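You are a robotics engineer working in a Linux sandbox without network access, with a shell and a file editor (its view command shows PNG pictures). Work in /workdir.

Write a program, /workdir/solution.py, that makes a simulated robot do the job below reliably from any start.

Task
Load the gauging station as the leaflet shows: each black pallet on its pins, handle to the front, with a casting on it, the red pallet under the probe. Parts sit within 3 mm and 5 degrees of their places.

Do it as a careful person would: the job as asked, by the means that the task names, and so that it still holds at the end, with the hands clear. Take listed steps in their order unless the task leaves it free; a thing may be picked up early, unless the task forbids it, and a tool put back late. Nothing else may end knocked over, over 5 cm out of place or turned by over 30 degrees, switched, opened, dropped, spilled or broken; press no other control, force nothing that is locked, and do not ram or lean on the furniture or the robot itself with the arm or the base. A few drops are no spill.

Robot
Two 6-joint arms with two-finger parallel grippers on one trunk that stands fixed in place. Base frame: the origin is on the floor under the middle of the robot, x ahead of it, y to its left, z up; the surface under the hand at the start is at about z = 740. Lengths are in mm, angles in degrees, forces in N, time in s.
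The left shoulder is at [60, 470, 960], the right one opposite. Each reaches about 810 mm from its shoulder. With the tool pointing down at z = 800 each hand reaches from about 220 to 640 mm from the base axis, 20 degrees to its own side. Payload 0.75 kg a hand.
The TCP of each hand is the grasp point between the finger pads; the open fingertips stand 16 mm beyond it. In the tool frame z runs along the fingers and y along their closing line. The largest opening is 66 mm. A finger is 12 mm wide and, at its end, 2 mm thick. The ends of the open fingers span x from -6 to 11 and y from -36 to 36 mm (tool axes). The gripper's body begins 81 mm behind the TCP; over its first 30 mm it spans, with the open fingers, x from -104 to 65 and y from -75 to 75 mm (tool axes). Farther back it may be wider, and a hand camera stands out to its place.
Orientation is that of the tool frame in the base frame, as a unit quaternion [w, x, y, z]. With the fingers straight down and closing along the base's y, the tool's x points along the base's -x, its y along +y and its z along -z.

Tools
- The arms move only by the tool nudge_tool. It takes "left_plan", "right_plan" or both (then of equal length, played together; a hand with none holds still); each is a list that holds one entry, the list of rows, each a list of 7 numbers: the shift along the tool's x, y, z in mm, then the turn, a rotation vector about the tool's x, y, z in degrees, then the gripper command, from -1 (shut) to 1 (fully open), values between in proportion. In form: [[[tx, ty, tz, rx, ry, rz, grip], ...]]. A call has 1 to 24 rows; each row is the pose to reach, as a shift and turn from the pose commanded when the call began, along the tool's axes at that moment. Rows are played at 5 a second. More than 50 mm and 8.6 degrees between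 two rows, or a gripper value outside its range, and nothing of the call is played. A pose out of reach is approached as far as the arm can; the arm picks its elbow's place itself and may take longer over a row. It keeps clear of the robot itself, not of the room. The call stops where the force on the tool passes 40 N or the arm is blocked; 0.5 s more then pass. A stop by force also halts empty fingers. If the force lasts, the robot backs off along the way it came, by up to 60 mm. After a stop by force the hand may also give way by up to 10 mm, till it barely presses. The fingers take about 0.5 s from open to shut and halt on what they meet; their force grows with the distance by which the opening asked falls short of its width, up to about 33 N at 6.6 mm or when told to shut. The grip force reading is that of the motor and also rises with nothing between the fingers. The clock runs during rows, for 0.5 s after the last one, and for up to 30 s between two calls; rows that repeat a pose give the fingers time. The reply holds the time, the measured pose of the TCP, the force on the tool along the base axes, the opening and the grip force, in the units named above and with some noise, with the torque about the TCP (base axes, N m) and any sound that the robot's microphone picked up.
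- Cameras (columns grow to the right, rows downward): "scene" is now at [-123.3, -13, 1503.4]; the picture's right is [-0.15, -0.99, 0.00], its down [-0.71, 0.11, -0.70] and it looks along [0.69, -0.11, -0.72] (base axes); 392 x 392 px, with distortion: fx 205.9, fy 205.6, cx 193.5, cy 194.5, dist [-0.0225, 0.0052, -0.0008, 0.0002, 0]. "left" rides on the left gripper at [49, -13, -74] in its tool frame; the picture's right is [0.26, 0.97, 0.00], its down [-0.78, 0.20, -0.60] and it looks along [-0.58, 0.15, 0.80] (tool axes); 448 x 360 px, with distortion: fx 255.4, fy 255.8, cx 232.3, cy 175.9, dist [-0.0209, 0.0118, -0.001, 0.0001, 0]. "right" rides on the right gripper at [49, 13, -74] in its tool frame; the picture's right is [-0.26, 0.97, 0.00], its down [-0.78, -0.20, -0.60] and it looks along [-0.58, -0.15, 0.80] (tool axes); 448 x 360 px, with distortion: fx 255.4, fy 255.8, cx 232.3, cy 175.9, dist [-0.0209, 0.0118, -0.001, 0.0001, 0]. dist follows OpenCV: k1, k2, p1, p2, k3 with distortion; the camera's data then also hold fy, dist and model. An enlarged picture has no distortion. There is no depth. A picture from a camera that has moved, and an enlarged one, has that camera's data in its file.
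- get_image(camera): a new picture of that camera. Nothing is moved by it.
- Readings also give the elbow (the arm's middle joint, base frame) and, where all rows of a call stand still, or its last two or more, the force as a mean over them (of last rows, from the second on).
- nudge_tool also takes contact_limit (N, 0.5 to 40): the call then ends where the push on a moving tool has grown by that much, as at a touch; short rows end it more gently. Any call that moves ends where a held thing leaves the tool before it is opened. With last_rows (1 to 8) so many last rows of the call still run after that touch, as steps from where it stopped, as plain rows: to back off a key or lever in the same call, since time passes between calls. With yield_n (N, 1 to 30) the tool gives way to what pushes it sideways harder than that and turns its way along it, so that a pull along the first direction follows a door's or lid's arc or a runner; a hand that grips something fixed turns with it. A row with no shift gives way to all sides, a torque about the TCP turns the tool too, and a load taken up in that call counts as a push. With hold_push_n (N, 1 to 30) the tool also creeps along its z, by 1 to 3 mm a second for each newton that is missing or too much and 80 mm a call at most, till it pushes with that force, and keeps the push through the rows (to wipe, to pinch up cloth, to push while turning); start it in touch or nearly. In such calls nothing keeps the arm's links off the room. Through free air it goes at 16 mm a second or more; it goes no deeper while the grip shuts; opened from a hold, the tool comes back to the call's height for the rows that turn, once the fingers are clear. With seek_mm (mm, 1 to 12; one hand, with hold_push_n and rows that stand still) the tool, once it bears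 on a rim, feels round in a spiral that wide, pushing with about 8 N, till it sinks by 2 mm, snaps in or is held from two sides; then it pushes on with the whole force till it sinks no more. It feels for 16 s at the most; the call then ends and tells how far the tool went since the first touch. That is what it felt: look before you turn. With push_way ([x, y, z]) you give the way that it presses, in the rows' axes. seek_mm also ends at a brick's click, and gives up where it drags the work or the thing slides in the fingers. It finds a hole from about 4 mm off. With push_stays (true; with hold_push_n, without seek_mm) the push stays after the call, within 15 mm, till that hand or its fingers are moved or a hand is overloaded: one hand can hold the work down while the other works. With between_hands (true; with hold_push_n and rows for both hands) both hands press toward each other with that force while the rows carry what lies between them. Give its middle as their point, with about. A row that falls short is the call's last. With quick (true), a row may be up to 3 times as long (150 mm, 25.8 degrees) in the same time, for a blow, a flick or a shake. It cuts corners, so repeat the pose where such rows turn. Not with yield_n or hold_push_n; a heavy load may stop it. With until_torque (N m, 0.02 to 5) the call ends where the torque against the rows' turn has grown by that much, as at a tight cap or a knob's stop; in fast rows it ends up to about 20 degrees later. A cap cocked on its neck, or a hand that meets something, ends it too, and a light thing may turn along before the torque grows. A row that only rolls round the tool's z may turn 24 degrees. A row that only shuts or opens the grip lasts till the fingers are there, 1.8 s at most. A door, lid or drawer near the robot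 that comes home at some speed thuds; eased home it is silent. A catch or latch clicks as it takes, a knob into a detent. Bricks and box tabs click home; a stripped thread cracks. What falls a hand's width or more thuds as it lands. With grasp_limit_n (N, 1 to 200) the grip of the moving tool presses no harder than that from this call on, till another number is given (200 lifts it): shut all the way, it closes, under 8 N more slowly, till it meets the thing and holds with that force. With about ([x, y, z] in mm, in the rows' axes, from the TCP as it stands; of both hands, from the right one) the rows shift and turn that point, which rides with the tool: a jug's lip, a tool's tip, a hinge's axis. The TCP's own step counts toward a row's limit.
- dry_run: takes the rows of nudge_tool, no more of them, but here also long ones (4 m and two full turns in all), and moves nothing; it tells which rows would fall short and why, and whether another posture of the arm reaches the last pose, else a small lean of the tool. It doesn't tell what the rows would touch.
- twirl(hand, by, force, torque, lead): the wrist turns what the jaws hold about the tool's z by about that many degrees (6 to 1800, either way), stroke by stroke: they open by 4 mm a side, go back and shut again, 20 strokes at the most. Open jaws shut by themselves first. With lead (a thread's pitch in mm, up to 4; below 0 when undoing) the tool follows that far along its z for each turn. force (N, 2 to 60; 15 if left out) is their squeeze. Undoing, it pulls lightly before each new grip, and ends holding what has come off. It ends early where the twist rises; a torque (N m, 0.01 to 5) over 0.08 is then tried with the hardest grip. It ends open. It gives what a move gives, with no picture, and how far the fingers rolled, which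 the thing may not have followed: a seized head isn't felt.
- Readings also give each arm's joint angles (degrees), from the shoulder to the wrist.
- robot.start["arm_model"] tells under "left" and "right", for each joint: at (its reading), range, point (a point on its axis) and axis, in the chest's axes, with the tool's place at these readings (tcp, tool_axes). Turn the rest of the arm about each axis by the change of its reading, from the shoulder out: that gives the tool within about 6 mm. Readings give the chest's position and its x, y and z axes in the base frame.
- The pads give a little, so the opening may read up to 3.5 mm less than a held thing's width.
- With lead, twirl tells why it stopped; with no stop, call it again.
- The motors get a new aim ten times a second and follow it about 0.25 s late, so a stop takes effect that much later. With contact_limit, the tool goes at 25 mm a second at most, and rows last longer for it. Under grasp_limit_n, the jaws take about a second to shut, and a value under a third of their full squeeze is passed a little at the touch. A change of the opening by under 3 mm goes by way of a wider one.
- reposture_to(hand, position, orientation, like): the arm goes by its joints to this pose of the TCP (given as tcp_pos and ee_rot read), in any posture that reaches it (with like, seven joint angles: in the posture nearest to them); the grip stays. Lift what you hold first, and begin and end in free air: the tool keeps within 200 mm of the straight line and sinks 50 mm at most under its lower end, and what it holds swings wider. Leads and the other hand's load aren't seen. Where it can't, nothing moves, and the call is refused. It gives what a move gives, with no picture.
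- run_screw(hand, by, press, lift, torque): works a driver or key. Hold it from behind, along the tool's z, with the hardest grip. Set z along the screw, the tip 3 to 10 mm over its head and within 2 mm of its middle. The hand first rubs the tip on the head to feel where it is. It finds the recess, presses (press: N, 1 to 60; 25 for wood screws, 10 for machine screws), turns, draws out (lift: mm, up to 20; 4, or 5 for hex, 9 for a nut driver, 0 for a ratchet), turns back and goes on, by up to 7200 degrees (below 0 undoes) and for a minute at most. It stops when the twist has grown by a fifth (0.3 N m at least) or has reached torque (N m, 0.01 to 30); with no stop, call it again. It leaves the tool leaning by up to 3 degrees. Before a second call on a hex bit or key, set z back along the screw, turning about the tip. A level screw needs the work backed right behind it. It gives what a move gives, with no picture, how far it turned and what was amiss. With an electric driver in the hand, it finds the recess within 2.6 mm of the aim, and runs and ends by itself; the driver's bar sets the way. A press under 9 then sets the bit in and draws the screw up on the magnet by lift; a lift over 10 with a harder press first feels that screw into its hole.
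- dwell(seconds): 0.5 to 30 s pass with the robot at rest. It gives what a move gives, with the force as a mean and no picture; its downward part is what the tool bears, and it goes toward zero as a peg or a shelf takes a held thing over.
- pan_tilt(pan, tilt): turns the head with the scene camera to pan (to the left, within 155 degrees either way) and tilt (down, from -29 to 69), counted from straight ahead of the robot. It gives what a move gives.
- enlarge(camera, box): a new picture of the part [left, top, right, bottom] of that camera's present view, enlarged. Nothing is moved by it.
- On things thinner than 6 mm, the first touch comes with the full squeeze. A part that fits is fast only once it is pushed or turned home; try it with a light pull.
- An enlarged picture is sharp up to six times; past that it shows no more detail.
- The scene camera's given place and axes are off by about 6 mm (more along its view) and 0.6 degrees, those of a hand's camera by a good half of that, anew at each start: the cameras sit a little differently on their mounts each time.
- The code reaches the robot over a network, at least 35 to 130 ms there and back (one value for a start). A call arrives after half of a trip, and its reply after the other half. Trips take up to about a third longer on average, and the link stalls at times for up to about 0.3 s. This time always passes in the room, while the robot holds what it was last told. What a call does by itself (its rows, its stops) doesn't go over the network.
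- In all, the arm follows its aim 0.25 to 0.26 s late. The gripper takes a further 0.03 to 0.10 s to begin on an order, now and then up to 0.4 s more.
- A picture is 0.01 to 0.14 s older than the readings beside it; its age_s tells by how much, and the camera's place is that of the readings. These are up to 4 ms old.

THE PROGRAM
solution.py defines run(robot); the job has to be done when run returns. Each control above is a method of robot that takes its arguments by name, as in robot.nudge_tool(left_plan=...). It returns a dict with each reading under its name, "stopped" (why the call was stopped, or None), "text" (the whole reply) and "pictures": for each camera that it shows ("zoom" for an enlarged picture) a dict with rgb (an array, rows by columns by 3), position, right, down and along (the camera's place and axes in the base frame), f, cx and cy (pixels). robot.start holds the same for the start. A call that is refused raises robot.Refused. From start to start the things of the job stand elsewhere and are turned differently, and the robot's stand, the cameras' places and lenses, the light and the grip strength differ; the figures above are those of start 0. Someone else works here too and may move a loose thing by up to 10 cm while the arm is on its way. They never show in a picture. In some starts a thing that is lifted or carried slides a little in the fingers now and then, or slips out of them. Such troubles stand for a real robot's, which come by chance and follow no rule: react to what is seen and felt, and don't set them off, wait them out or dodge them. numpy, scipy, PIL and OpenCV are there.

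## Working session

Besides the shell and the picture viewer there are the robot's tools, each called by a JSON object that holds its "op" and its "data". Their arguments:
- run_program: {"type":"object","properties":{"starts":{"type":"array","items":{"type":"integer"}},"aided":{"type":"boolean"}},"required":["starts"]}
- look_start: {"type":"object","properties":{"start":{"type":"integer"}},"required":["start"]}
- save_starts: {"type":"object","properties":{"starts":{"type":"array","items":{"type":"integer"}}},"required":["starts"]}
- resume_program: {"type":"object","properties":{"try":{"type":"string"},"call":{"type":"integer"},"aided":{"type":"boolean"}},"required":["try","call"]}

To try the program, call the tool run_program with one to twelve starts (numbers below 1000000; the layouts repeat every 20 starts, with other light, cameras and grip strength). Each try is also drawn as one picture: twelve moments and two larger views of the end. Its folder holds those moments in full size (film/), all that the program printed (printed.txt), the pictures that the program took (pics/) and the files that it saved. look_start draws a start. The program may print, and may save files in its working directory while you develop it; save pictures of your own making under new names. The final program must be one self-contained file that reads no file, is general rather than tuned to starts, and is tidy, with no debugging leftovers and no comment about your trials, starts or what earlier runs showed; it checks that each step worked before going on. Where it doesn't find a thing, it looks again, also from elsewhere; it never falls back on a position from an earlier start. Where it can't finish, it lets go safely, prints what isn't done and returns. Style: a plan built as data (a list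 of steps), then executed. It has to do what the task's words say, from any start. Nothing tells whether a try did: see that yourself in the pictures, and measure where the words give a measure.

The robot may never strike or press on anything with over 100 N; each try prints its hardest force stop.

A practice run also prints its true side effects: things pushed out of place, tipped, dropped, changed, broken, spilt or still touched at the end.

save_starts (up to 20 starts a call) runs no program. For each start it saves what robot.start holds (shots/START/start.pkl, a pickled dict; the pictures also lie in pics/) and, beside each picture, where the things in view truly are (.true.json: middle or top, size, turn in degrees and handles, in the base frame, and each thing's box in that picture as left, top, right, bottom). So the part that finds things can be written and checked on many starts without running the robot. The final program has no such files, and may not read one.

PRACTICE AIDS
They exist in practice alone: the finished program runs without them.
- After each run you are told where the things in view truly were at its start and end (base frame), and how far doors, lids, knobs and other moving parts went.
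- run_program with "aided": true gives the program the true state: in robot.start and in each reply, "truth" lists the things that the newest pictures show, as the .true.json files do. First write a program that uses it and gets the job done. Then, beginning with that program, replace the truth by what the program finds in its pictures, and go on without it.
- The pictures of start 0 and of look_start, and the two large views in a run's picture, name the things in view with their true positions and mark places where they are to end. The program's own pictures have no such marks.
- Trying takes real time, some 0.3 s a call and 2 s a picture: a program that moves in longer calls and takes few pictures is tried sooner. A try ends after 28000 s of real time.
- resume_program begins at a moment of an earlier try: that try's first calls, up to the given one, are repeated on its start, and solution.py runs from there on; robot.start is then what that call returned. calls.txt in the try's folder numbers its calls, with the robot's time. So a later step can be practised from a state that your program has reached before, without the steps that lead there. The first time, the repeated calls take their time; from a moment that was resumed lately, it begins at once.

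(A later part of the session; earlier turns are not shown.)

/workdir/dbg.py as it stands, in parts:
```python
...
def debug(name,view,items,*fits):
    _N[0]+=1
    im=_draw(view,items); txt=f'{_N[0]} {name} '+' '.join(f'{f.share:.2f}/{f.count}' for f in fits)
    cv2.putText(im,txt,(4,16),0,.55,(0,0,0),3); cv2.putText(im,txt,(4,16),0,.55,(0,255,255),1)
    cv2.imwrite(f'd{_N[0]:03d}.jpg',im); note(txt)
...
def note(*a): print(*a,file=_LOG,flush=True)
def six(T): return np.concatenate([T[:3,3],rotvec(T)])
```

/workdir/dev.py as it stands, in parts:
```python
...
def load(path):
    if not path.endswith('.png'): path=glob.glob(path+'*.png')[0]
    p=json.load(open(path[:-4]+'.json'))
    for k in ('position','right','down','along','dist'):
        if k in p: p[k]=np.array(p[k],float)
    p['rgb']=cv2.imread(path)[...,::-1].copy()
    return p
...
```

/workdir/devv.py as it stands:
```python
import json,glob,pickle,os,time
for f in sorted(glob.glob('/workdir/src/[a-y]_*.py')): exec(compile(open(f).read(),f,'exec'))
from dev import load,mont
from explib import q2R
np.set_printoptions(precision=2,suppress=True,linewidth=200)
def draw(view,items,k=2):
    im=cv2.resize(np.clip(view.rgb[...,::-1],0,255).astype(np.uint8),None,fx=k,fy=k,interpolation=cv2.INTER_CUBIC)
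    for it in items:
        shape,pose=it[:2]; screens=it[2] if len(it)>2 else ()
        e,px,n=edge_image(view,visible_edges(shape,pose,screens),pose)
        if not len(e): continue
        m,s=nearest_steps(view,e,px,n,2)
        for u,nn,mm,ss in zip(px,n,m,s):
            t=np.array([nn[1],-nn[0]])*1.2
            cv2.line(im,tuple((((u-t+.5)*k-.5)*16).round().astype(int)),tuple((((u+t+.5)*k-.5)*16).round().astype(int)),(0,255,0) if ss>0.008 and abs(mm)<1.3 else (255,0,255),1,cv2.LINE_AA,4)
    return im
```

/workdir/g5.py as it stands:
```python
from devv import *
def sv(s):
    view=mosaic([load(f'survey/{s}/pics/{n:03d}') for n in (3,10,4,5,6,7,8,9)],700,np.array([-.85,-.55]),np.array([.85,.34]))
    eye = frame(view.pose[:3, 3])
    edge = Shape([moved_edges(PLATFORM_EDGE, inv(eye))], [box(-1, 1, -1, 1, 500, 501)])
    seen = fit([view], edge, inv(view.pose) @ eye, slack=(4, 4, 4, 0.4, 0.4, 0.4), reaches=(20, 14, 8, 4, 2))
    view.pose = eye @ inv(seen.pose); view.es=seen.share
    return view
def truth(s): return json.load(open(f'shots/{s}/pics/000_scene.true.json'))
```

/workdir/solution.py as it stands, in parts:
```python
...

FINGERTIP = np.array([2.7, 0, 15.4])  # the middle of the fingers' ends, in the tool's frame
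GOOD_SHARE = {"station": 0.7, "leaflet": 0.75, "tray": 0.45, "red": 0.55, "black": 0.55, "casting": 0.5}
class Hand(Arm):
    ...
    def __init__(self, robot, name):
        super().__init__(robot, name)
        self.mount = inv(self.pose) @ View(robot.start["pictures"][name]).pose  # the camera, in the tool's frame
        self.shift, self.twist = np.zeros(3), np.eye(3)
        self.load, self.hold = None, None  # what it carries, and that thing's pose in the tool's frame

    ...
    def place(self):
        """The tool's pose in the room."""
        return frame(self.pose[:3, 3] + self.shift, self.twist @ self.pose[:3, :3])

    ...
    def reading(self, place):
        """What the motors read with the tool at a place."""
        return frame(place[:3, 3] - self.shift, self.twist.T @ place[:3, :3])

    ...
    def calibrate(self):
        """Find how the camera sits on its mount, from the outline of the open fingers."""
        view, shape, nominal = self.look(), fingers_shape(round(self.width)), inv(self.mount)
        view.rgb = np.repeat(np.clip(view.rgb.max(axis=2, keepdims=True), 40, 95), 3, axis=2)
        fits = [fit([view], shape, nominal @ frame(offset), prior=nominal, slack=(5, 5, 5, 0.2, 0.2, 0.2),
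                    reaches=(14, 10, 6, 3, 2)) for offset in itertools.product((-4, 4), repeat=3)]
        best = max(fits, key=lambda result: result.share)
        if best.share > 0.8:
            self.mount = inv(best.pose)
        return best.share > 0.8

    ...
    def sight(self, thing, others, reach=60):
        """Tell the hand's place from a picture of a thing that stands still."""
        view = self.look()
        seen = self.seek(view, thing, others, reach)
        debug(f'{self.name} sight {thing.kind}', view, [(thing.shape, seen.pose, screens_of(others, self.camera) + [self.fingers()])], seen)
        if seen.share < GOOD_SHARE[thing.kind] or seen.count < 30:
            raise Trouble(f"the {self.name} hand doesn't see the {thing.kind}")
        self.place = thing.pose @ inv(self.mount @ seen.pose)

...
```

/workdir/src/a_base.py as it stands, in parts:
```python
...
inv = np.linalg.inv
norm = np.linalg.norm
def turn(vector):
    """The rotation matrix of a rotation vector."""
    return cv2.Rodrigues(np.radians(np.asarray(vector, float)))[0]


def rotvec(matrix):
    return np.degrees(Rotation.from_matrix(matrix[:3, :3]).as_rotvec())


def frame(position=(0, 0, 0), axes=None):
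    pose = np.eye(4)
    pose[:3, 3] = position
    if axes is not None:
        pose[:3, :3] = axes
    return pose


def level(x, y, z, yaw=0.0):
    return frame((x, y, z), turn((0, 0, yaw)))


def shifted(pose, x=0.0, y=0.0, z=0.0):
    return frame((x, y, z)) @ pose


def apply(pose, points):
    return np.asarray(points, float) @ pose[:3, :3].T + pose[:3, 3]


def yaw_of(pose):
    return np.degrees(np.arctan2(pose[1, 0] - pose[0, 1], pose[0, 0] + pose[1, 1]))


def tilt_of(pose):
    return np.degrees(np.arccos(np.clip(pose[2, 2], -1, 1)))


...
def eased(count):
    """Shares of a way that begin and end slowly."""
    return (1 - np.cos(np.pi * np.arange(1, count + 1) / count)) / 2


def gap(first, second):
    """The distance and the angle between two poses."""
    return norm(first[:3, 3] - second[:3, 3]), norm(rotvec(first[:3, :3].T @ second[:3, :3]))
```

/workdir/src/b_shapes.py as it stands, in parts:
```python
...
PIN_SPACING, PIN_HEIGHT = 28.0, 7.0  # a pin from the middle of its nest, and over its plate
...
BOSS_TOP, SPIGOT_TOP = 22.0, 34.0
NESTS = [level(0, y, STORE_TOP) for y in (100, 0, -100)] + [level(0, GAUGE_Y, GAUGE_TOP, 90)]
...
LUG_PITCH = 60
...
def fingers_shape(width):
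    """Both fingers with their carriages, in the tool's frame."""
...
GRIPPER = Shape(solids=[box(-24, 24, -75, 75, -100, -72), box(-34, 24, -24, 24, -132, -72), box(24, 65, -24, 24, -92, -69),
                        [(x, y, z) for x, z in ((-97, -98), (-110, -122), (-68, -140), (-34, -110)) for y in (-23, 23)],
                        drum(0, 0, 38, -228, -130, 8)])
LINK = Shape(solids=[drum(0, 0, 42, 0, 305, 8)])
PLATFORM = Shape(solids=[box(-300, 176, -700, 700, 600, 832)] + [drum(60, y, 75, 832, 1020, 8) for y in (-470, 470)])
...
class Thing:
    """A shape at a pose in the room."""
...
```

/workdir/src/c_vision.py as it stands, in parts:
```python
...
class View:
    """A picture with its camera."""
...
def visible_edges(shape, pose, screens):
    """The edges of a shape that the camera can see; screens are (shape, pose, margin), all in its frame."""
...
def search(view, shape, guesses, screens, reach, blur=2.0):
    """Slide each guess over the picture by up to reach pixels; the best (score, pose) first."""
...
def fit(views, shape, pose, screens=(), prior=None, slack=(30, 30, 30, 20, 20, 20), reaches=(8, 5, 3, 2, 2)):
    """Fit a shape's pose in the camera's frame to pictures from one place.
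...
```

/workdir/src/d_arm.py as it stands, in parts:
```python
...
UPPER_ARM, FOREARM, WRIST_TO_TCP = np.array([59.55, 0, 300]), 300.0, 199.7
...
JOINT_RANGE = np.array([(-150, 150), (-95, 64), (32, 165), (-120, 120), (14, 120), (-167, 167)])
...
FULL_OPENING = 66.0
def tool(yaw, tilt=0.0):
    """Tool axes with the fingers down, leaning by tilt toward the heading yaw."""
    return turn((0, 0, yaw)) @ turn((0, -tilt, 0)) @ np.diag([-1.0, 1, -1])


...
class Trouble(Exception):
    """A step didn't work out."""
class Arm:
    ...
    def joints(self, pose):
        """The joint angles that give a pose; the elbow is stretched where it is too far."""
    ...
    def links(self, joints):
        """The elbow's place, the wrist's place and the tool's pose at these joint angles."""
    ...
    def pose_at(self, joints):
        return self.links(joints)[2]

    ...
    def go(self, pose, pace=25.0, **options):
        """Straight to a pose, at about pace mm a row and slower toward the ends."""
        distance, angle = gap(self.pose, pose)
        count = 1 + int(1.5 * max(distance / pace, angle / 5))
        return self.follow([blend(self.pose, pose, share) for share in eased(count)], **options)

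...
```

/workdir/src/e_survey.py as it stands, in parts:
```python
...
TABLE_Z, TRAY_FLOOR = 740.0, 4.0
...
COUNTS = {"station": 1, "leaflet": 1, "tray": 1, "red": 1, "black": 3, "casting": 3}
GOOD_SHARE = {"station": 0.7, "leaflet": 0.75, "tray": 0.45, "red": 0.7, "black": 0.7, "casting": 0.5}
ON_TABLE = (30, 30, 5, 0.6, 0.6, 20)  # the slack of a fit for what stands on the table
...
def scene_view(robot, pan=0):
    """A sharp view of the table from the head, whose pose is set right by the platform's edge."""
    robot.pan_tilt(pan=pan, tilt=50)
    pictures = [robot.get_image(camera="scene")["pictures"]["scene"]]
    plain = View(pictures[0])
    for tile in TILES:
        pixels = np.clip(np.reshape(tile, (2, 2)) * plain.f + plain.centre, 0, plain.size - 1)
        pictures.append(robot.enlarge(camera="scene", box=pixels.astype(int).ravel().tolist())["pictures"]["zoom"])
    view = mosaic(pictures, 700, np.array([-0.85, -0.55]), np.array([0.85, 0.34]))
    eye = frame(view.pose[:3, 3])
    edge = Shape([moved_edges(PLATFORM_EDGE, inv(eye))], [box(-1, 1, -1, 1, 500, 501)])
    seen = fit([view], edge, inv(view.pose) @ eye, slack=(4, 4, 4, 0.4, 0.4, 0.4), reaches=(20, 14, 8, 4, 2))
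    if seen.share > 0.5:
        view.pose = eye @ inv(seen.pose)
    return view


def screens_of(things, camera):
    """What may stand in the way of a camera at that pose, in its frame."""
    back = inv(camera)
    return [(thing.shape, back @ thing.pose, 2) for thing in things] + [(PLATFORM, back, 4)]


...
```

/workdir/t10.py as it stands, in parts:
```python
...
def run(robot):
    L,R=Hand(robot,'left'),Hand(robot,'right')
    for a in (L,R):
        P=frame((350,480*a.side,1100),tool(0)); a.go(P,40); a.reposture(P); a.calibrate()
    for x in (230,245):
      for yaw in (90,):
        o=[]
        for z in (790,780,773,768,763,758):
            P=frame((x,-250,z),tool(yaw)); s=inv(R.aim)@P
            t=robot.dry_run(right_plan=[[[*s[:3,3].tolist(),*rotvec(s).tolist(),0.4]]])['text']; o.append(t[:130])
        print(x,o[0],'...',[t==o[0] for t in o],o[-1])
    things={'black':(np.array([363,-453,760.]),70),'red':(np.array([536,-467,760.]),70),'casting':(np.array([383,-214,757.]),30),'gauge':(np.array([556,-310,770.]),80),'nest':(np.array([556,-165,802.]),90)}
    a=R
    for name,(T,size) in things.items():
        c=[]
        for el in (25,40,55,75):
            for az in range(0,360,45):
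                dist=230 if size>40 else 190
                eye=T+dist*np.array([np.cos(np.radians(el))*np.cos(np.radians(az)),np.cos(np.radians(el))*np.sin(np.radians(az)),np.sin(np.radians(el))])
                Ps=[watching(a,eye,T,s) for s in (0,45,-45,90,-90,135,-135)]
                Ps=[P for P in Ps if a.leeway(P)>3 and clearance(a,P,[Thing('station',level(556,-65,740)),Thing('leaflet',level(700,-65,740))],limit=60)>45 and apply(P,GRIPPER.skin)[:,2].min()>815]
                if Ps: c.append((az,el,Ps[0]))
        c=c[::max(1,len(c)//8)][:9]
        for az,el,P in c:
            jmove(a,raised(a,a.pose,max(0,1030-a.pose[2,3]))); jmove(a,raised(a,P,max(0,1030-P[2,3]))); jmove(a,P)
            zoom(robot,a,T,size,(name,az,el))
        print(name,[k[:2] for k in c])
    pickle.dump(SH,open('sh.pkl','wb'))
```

```bash
cd /workdir; sed -i 's/"red": 0.7, "black": 0.7, "casting": 0.5}/"red": 0.78, "black": 0.78, "casting": 0.65}/' src/e_survey.py
cat > src/f_hand.py <<'E'

# ---------------------------------------------------------------- the hands

FINGERTIP = np.array([2.7, 0, 15.4])  # the middle of the fingers' ends, in the tool's frame
CLOSE_SHARE = 0.6  # of a thing's edges, those that must show in a hand's picture


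def rod(first, second):
    """A pose at one point whose z points to the other."""
    along = (second - first) / norm(second - first)
    across = np.cross(along, [0.01, 0.02, 1])
    across /= norm(across)
    return frame(first, np.column_stack([across, np.cross(along, across), along]))


class Hand(Arm):
    """An arm with its camera. What the cameras see ties the motors' readings to the room."""

    def __init__(self, robot, name):
        super().__init__(robot, name)
        self.lens = View(robot.start["pictures"][name])
        self.told_mount = self.mount = inv(self.pose) @ self.lens.pose  # the camera, in the tool's frame
        self.shift, self.twist = np.zeros(3), np.eye(3)
        self.load, self.hold = None, None  # what it carries, and that thing's pose in the tool's frame
        self.rest = frame((330, 480 * self.side, 1100), tool(0))

    @property
    def place(self):
        """The tool's pose in the room."""
        return frame(self.pose[:3, 3] + self.shift, self.twist @ self.pose[:3, :3])

    @place.setter
    def place(self, place):
        self.shift, self.twist = place[:3, 3] - self.pose[:3, 3], place[:3, :3] @ self.pose[:3, :3].T

    @property
    def camera(self):
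        return self.place @ self.mount

    def reading(self, place):
        """What the motors read with the tool at a place."""
        return frame(place[:3, 3] - self.shift, self.twist.T @ place[:3, :3])

    def move(self, place, pace=12.0, **options):
        return self.go(self.reading(place), pace, **options)

    def parts(self, place=None):
        """Its gripper, links and load as things, here or at another place."""
        place = self.place if place is None else place
        elbow, wrist, _ = self.links(self.joints(place))
        parts = [Thing("gripper", place, GRIPPER), Thing("fingers", place, fingers_shape(round(self.width))),
                 Thing("link", rod(self.shoulder, elbow), LINK), Thing("link", rod(elbow, wrist), LINK)]
        return parts + ([Thing(self.load.kind, place @ self.hold)] if self.load else [])

    def view_of(self, picture):
        view = View(picture)
        self.pose = view.pose @ inv(self.told_mount)
        return view

    def look(self):
        return self.view_of(self.robot.get_image(camera=self.name)["pictures"][self.name])

    def zoom(self, points):
        """An enlarged picture of the part of its view where these points are."""
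        lens = self.lens
        pixels = lens.pixels(apply(inv(self.camera), points))
        size = (lens.size - 1) * np.clip((np.ptp(pixels, axis=0) + 24) / lens.size, 0.2, 1).max()
        corner = np.clip((pixels.min(axis=0) + pixels.max(axis=0) - size) / 2, 0, lens.size - 1 - size)
        part = np.concatenate([corner, corner + size]).astype(int).tolist()
        return self.view_of(self.robot.enlarge(camera=self.name, box=part)["pictures"]["zoom"])

    def screens(self, things):
        """What may stand before its camera, its own fingers included."""
        return screens_of(things, self.camera) + [(fingers_shape(round(self.width)), inv(self.mount), 1.0)]

    def calibrate(self):
        """Find how the camera sits on its mount, from the outline of the open fingers."""
        view, shape, told = self.look(), fingers_shape(round(self.width)), inv(self.told_mount)
        view.rgb = np.repeat(np.clip(view.rgb.max(axis=2, keepdims=True), 40, 95), 3, axis=2)
        fits = [fit([view], shape, told @ frame(offset), prior=told, slack=(5, 5, 5, 0.2, 0.2, 0.2),
                    reaches=(14, 10, 6, 3, 2)) for offset in itertools.product((-4, 4), repeat=3)]
        best = max(fits, key=lambda result: result.share)
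        note(self.name, 'calibrate', best.share, six(inv(best.pose) @ told))
        if best.share > 0.8:
            self.mount = inv(best.pose)
        return best.share > 0.8

    def seek(self, views, thing, others, reach):
        """A thing's pose in the camera's frame, within reach mm of where it should be."""
        expected, screens = inv(self.camera) @ thing.pose, self.screens(others)
        slack = (30, 30, 30, 8, 8, 8)
        best = fit(views, thing.shape, expected, screens, slack=slack)
        if best.share < 0.85:
            guesses = [frame(expected[:3, 3] * scale, expected[:3, :3] @ turn((0, pitch, yaw)))
                       for scale in (0.93, 1, 1.07) for pitch, yaw in ((0, 0), (0, -5), (0, 5), (6, 0), (-6, 0))]
            reach_px = min(75, reach * views[0].f[0] / max(expected[2, 3], 100))
            starts = search(views[0], thing.shape, guesses, screens, reach_px, 2.5)[:5]
            best = max([best] + [fit(views, thing.shape, start, screens, slack=slack) for _, start in starts],
                       key=lambda result: result.merit)
        if best.count >= 30:
            best = fit(views, thing.shape, best.pose, screens, slack=slack, reaches=(3, 2, 1.5))
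        debug(f'{self.name} {thing.kind}', views[0], [(thing.shape, best.pose, screens)], best); note('   off', six(inv(expected) @ best.pose))
        if best.share < CLOSE_SHARE or best.count < 30:
            raise Trouble(f"the {self.name} hand doesn't see the {thing.kind}")
        return best.pose

    def sight(self, views, thing, others, reach):
        """Tell the hand's place from pictures of a thing that stands still."""
        self.place = thing.pose @ inv(self.mount @ self.seek(views, thing, others, reach))
        note('   corr', self.name, 'q', self.joints(self.pose).round(1), 'shift', self.shift, 'twist', rotvec(self.twist)); LOG.append((self.name, 0, self.pose, self.place))
E
cat > src/g_plan.py <<'E'

# ---------------------------------------------------------------- room to move

MARGIN = 32.0  # kept on the way, where the hand's place is known from the motors alone


def nearest(points, things, limit):
    """How near the points come to the things; limit at the most."""
    low, high = points.min(axis=0), points.max(axis=0)
    middle, radius = (low + high) / 2, norm(high - low) / 2
    for thing in things:
        back = inv(thing.pose)
        centre = apply(back, middle)
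        if norm(centre - np.clip(centre, thing.shape.low, thing.shape.high)) < radius + limit:
            limit = min(limit, thing.shape.distance(apply(back, points), max(limit, 1)))
    return limit


def body_clearance(hand, place, things, limit):
    """How near the gripper's body and the arm come to the things and the table."""
    elbow, wrist, _ = hand.links(hand.joints(place))
    body, arm = apply(place, GRIPPER.skin), np.vstack([np.linspace(end, elbow, 10) for end in (hand.shoulder, wrist)])
    return min(nearest(body, things, limit), body[:, 2].min() - TABLE_Z, nearest(arm, things, limit + 38) - 38)


def platform_clearance(place, limit):
    """The robot keeps its hands off its platform as if they were fully open."""
    return PLATFORM.distance(apply(place, np.vstack([GRIPPER.skin, fingers_shape(FULL_OPENING).skin])), limit)


def clearance(hand, place, things, limit=MARGIN):
    """How near the hand, its arm and its load come to anything."""
    points = apply(place, fingers_shape(round(hand.width)).skin)
    if hand.load:
        points = np.vstack([points, apply(place @ hand.hold, hand.load.shape.skin)])
    return min(body_clearance(hand, place, things, limit), platform_clearance(place, limit), nearest(points, things, limit),
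               PLATFORM.distance(points, limit), points[:, 2].min() - TABLE_Z)


def raised(hand, place, height):
    """A place lifted to a height and drawn in toward the shoulder as far as the arm's reach asks."""
    if height <= place[2, 3]:
        return place
    place = shifted(place, z=height - place[2, 3])
    inward = hand.shoulder[:2] - (place[:2, 3] - WRIST_TO_TCP * place[:2, 2])
    for _ in range(40):
        if hand.joints(place)[2] > JOINT_RANGE[2, 0] + 4:
            break
        place = shifted(place, *(5 * inward / norm(inward)))
    return place


def standoff(place, distance):
    """A place back from another, half along the fingers and half upward."""
    way = [0, 0, 1] - place[:3, 2]
    return shifted(place, *(distance * way / norm(way)))


def sweep(hand, first, last):
    """A smooth way between two places; a load stays level where the joints allow."""
    start, end = hand.joints(first), hand.joints(last)
    span = max(gap(first, last)[0] / 22, np.abs((end - start) / [2.5, 2.5, 3, 5, 5, 6]).max())
    shares = eased(1 + int(1.5 * span))
    path = [hand.pose_at(start + share * (end - start)) for share in shares]
    yaw = yaw_of(last @ inv(first))
    for swing in (yaw, yaw - 360 * np.sign(yaw)) if hand.load else ():
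        lean = rotvec(turn((0, 0, -swing)) @ last[:3, :3] @ first[:3, :3].T)
        turns = [turn((0, 0, share * swing)) @ turn(share * lean) @ first[:3, :3] for share in shares]
        level_path = [frame(place[:3, 3] + WRIST_TO_TCP * (axes[:, 2] - place[:3, 2]), axes) for place, axes in zip(path, turns)]
        steps = np.diff([start] + [hand.joints(place) for place in level_path], axis=0)
        if np.abs(steps).max() < 12 and min(map(hand.leeway, level_path)) > min(0, hand.leeway(first), hand.leeway(last)) - 1:
            return level_path
    return path


def route(hand, start, goal, things):
    """The lowest way from start to goal that keeps the margin, as far as its ends do; None if there is none."""
    ends = [(end, clearance(hand, end, things)) for end in (start, goal)]

    def is_clear(place):
        wanted = min([MARGIN] + [room + 0.2 * gap(place, end)[0] for end, room in ends])
        return clearance(hand, place, things) > wanted - 3

    for height in (0, 830, 860, 900, 950, 1000, 1060, 1130):
        stops = [start, raised(hand, start, height), raised(hand, goal, height), goal]
        if all(stop is start or stop is goal or hand.leeway(stop) > -3 for stop in stops):
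            path = [place for first, last in zip(stops, stops[1:]) if first is not last for place in sweep(hand, first, last)]
            if all(map(is_clear, path[1::2])):
                return path
    return None


# ---------------------------------------------------------------- where to watch from

def lookouts(hand, targets, others, obstacles):
    """Places from which the hand's camera sees much of the targets, the best first."""
    centre, choices = targets[0].pose[:3, 3] + [0, 0, 15], []
    for distance, slope, heading in itertools.product((180, 240, 320), (25, 40, 52), range(0, 360, 15)):
        axes = tool(heading, slope)
        eye = centre - distance * axes[:, 2]
        turns = [axes @ turn((0, 0, spin)) @ turn((0, 14, 0)) for spin in range(-150, 151, 50)]
        place = max((frame(eye - each @ hand.mount[:3, 3], each) for each in turns), key=hand.leeway)
        if hand.leeway(place) > 3:
            camera = place @ hand.mount
            counts = [len(visible_edges(target.shape, inv(camera) @ target.pose,
                                        screens_of([thing for thing in others if thing is not target], camera)))
                      for target in targets]
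            choices.append((counts[0] * min(counts[-1], 120) / distance ** 0.5, place))
    for _, place in sorted(choices, key=lambda choice: -choice[0]):
        if clearance(hand, place, obstacles, 50) >= 50:
            yield place


# ---------------------------------------------------------------- choosing grips

@dataclass
class Handling:
    """How a kind of thing is held and brought to its seat."""
    grips: list  # (the tool's pose in the thing's frame, how well it is liked)
    turns: list  # the turns about its z that leave it the same
    opening: float
    width: tuple  # what the fingers read when they hold it
    entry: float  # how high over its seat it meets the pins or the spigot
    approach: list  # (x, z) from its seat: where it is looked at on its way in


def grip_at(point, finger_point, axes):
    return frame(point - axes @ finger_point, axes)


def neck_grip(flipped, tilt, lean):
    """Pallets are held by the handle's neck, close to their middle of weight, where they hardly droop."""
    axes = turn((lean, 0, 0)) @ (tool(180, -tilt) if flipped else tool(0, tilt))
    height = 19 + 4.7 * abs(np.sin(np.radians(tilt))) + 12 * abs(np.sin(np.radians(lean)))
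    return grip_at([-46, 0, height], FINGERTIP, axes), (0.7 if lean else 1.0) * (1 - abs(tilt - 15) / 200)


NECK_GRIPS = [neck_grip(flipped, tilt, lean) for flipped in (False, True) for tilt in range(-40, 51, 5)
              for lean in ((0, -8, 8) if tilt in (-10, 0, 10) else (0,))]
# Castings are held across their wall, between the lugs.
WALL_GRIPS = [(grip_at([0, 0, 14.5], [2.5, 0, 11], tool(0, tilt)), 1 - abs(tilt) / 200) for tilt in range(-50, 51, 10)]
HANDLING = {
    "black": Handling(NECK_GRIPS, [0], 48, (26, 33), PIN_HEIGHT, [(0, 42), (0, 11)]),
    "red": Handling(NECK_GRIPS, [0], 48, (26, 33), PIN_HEIGHT, [(-105, 32), (-55, 14), (0, 11)]),
    "casting": Handling(WALL_GRIPS, list(range(0, 360, LUG_PITCH)), FULL_OPENING, (45, 58), SPIGOT_TOP - BOSS_TOP, [(0, 44), (0, 16)]),
}
LOOK_DISTANCES = (80, 28)  # from where a hand looks at what it is about to grip
LIFT = 38.0


def fitness(hand, kind, grip, pose, things, seating):
    """From 0 to 1, how much room a hand has to take or leave a thing at a pose with this grip."""
    handling, place = HANDLING[kind], pose @ grip
    x, z = handling.approach[0] if seating else (0, LIFT)
    places = [place, standoff(place, LOOK_DISTANCES[0]), pose @ shifted(grip, x=x, z=z)]
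    score = min(1.0, min(map(hand.leeway, places)) / 18)
    for each in places:
        if score > 0:
            fingers = apply(each, fingers_shape(handling.opening).skin)
            score = min(score, (platform_clearance(each, 23) - 3) / 20, (nearest(fingers, things, 11) - 2) / 9,
                        (body_clearance(hand, each, things, 30) - 8) / 22)
    return max(score, 0.0)


@dataclass
class Hold:
    """A way to hold a thing where it is taken or left."""
    score: float
    hand: Hand
    grip: np.ndarray
    pose: np.ndarray


def holds(hands, kind, pose, things, seating=False):
    """For each hand and grip, the best of the thing's like poses."""
    handling, best = HANDLING[kind], {}
    for hand, (index, (grip, liking)), yaw in itertools.product(hands, enumerate(handling.grips), handling.turns):
        turned = pose @ level(0, 0, 0, yaw)
        score = liking * fitness(hand, kind, grip, turned, things, seating)
        if score > (best[hand.name, index].score if (hand.name, index) in best else 0):
            best[hand.name, index] = Hold(score, hand, grip, turned)
    return best


def direct_move(takes, leaves):
    """The best pair of holds with one grip, and its score."""
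    pairs = [(min(take.score, leaves[key].score) + 0.1 * take.score * leaves[key].score, take, leaves[key])
             for key, take in takes.items() if key in leaves]
    return max(pairs, key=lambda pair: pair[0], default=(0, None, None))


def relay_move(thing, takes, leaves, station, things):
    """Like direct_move, but to a free spot on the table from where another grip leads on."""
    handling = HANDLING[thing.kind]
    firsts, seconds = (sorted(each.values(), key=lambda hold: -hold.score)[:4] for each in (takes, leaves))

    def reach(hold, spot):
        poses = [spot @ level(0, 0, 0, yaw) for yaw in handling.turns]
        leeway, pose = max(((hold.hand.leeway(pose @ hold.grip), pose) for pose in poses), key=lambda pair: pair[0])
        return Hold(min(hold.score, leeway / 22), hold.hand, hold.grip, pose)

    choices = []
    for x, y in itertools.product(range(-220, 81, 50), range(-520, 351, 45)):
        centre = apply(station.pose, (x, y, 0))
        if firsts and seconds and centre[0] > 270 and nearest(centre[None] + [0, 0, 10], things, 70) >= 70:
            for yaw in range(0, 360 // len(handling.turns), 20):
                spot = level(*centre, yaw)
                first, second = (max((reach(hold, spot) for hold in each), key=lambda hold: hold.score) for each in (firsts, seconds))
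                distance, angle = gap(thing.pose, first.pose)
                choices.append((min(first.score, second.score) - distance / 2000 - angle / 2000, first, second))
    best = (0, None, None)
    for hope, first, second in sorted(choices, key=lambda choice: -choice[0]):
        if hope > best[0] and nearest(apply(first.pose, thing.shape.skin), things, 30) >= 30:
            score = min(fitness(hold.hand, thing.kind, hold.grip, hold.pose, things, False) for hold in (first, second))
            score = hope - max(0, min(first.score, second.score) - score)
            if score > best[0]:
                best = (score, next(take for take in firsts if take.hand is first.hand and take.grip is first.grip), first)
    return best
E
cat > g7.py <<'E'
from g5 import *
import sys
class Rb: start=pickle.load(open('shots/0/start.pkl','rb'))
H=[Hand(Rb,'left'),Hand(Rb,'right')]
def nm(h): 
    z=h.grip[:3,2]; return f"{h.hand.name[0]}{'f' if h.grip[0,0]>0 else 'u'}{np.degrees(np.arctan2(z[0],-z[2])):.0f}{'L' if abs(z[1])>.01 else ''}"
for s in map(int,sys.argv[1:]):
    t0=time.time(); th=[Thing(k,p) for k,p in pickle.load(open(f'survey/{s}/found.pkl','rb'))]; st=th[0]; done=[]; o=[]
    for h in H: h.pose=h.rest
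    for kind,n in [('black',2),('black',1),('black',0),('casting',2),('casting',1),('casting',0),('red',3)]:
        t=min([x for x in th if x.kind==kind and x not in done],key=lambda x:x.pose[1,3]); goal=st.pose@NESTS[n]@level(0,0,22*(kind=='casting'))
        ot=[x for x in th if x is not t]; w=f'{kind[0]}{n}'
        for k in range(3):
            takes=holds(H,kind,t.pose,ot); leaves=holds(H,kind,goal,ot,True); m=direct_move(takes,leaves); relay=False
            if m[0]<.45:
                r=relay_move(t,takes,leaves,st,ot)
                if r[0]>1.5*m[0]: m=r; relay=True
            if m[1] is None: w+=f' NONE({len(takes)},{len(leaves)})'; break
            _,a,b=m; h=a.hand; other=H[h is H[0]]; w+=f" {nm(a)}:{m[0]:.2f}"+(f'>{b.pose[:2,3].round().astype(int)}' if relay else '')
            obs=ot+other.parts(); h.width=66
            if route(h,h.rest,standoff(a.pose@a.grip,80),obs+[t]) is None: w+=' NOROUTE1'
            h.load=t; h.hold=inv(a.grip); h.width=50 if kind=='casting' else 30
            x,z=(0,LIFT) if relay else HANDLING[kind].approach[0]; hov=b.pose@shifted(b.grip,x=x,z=z)
            p=route(h,shifted(a.pose@a.grip,z=LIFT),hov,obs)
            if p is None: w+=' NOROUTE2'
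            else:
                mt=max(tilt_of(q@h.hold) for q in p); mz=max((q@h.hold)[2,3] for q in p)-740
                if mt>8 or mz>150: w+=f' (tilt{mt:.0f} z{mz:.0f})'
            if not relay:
                fin=b.pose@b.grip; tg=Thing(kind,b.pose); parts=h.parts(fin)[:4]; anchor=st if kind!='casting' else min([x for x in done if x.kind=='black'],key=lambda x:gap(x.pose,goal)[0])
                ok=False
                for j,pl in enumerate(lookouts(other,[tg,anchor],ot+parts+[tg],ot+parts+h.parts(hov)+h.parts(standoff(fin,80)))):
                    if route(other,other.rest,pl,ot+h.parts(hov)) is not None: ok=True; break
                    if j>8: break
                if ok:
                    cam=pl@other.mount; d=cam[:3,3]-goal[:3,3]; w+=f" eye{norm(d):.0f}/{np.degrees(np.arcsin(d[2]/norm(d))):.0f}/{len(visible_edges(tg.shape,inv(cam)@tg.pose,screens_of(ot+parts,cam)))}"
                else: w+=' NOEYE'
            h.load=None; h.width=66; t.pose=b.pose
            if route(h,standoff(b.pose@b.grip,80),h.rest,obs+[t]) is None: w+=' NOROUTE3'
            if not relay: break
        t.pose=goal; done.append(t); o.append(w)
    print(s,f'{time.time()-t0:.0f}s',' | '.join(o),flush=True)
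E
(OMP_NUM_THREADS=1 python3 g7.py 0 1 2 3 4 > a.txt 2>&1 &  OMP_NUM_THREADS=1 python3 g7.py 10 11 12 13 14 > b.txt 2>&1; wait); cat a.txt b.txt
```

```text
0 24s b2 ru15:1.10 (tilt0 z232) eye329/40/150 | b1 lu5:0.34>[339 180] ru35:0.50 eye329/40/142 | b0 lu-10L:0.53>[539 226] lu35:0.77 eye329/40/141 | c2 ru-10:0.94 eye329/40/35 | c1 ru-30:0.84 eye252/52/102 | c0 lu40:0.63 eye252/52/98 | r3 rf-5:0.83>[ 540 -494] rf35:0.98 eye329/40/109
1 19s b2 ru10L:0.60 (tilt0 z239) eye250/41/157 | b1 lu-20:0.27>[290 132] rf25:0.77 eye334/66/146 | b0 lu15:1.10 eye329/40/150 | c2 ru0:0.94 NOROUTE2 eye329/40/79 | c1 ru-10:0.74 eye329/40/46 | c0 lu-10:0.35 eye332/52/65 | r3 rf35:0.62 eye329/40/146
2 19s b2 ru15:1.10 (tilt0 z229) eye329/40/150 | b1 lf10:0.60>[292 124] ru25:1.03 eye329/40/146 | b0 lf30:0.98 eye334/66/151 | c2 ru0:1.10 NOROUTE2 eye329/40/79 | c1 ru30:0.92 eye332/52/63 | c0 lu20:0.62 eye332/52/101 | r3 rf-20:0.74>[ 542 -506] rf35:0.98 eye329/40/109
3 19s b2 ru30:0.69 (tilt0 z261) eye334/66/145 | b1 lu-10L:0.57 eye329/40/153 | b0 lu15:1.10 eye329/40/150 | c2 ru20:0.61 eye332/52/101 | c1 lu10:1.00 eye329/40/64 | c0 lu10:1.04 eye329/40/64 | r3 ru0:0.86>[ 438 -302] rf35:0.98 eye332/52/127
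4 23s b2 ru15:1.10 (tilt0 z234) eye329/40/150 | b1 lf0:0.66>[289  95] rf20:1.05 eye329/40/146 | b0 lu15:1.10 eye329/40/150 | c2 ru0:0.91 NOROUTE2 eye329/40/79 | c1 ru-10:0.95 eye332/52/65 | c0 lu20:0.30 eye332/52/70 | r3 ru45:0.82 (tilt49 z175) eye332/52/123
10 21s b2 ru50:0.46 (tilt0 z240) eye332/52/142 | b1 lf45:0.81 eye329/40/136 | b0 lf5:0.50 eye332/52/88 | c2 ru40:0.22 eye252/52/98 | c1 lu-40:0.60 eye332/52/102 | c0 lu-40:0.73 eye332/52/43 | r3 rf-15:0.33>[ 535 -360] rf30:0.42 eye332/52/111
11 19s b2 rf35:0.76 (tilt0 z246) eye252/52/154 | b1 lu0L:0.69 eye329/40/150 | b0 lf0:1.01 eye329/40/152 | c2 lu10:0.57 eye332/52/102 | c1 lu0:1.10 eye329/40/79 | c0 lu0:1.10 eye250/41/82 | r3 rf15:0.86>[ 388 -392] rf35:0.98 eye332/52/127
12 20s b2 ru10L:0.60 (tilt0 z256) eye329/40/152 | b1 lu10L:0.72 eye329/40/152 | b0 lf15:1.10 eye329/40/136 | c2 ru10:0.81 eye329/40/64 | c1 ru40:0.33 (tilt0 z152) eye334/66/91 | c0 lu50:0.12 NOROUTE2 eye254/66/108 | r3 rf35:0.81 eye332/52/127
13 19s b2 ru25:1.04 (tilt0 z247) eye329/40/146 | b1 lu0L:0.69 eye329/40/150 | b0 lu15:1.10 eye329/40/138 | c2 ru10:1.04 eye329/40/65 | c1 lu10:0.72 eye332/52/102 | c0 lu0:1.10 eye329/40/79 | r3 ru0:0.86>[ 439 -440] rf35:0.98 (tilt0 z232) eye332/52/127
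14 16s b2 ru15:1.10 (tilt0 z246) eye329/40/150 | b1 lu40:0.18 eye334/66/148 | b0 lu30:1.01 eye329/40/144 | c2 ru-30:0.92 eye329/40/48 | c1 ru-40:0.62 eye252/52/101 | c0 lu30:0.60 eye252/52/97 | r3 ru45:0.83 (tilt44 z175) eye329/40/109
```

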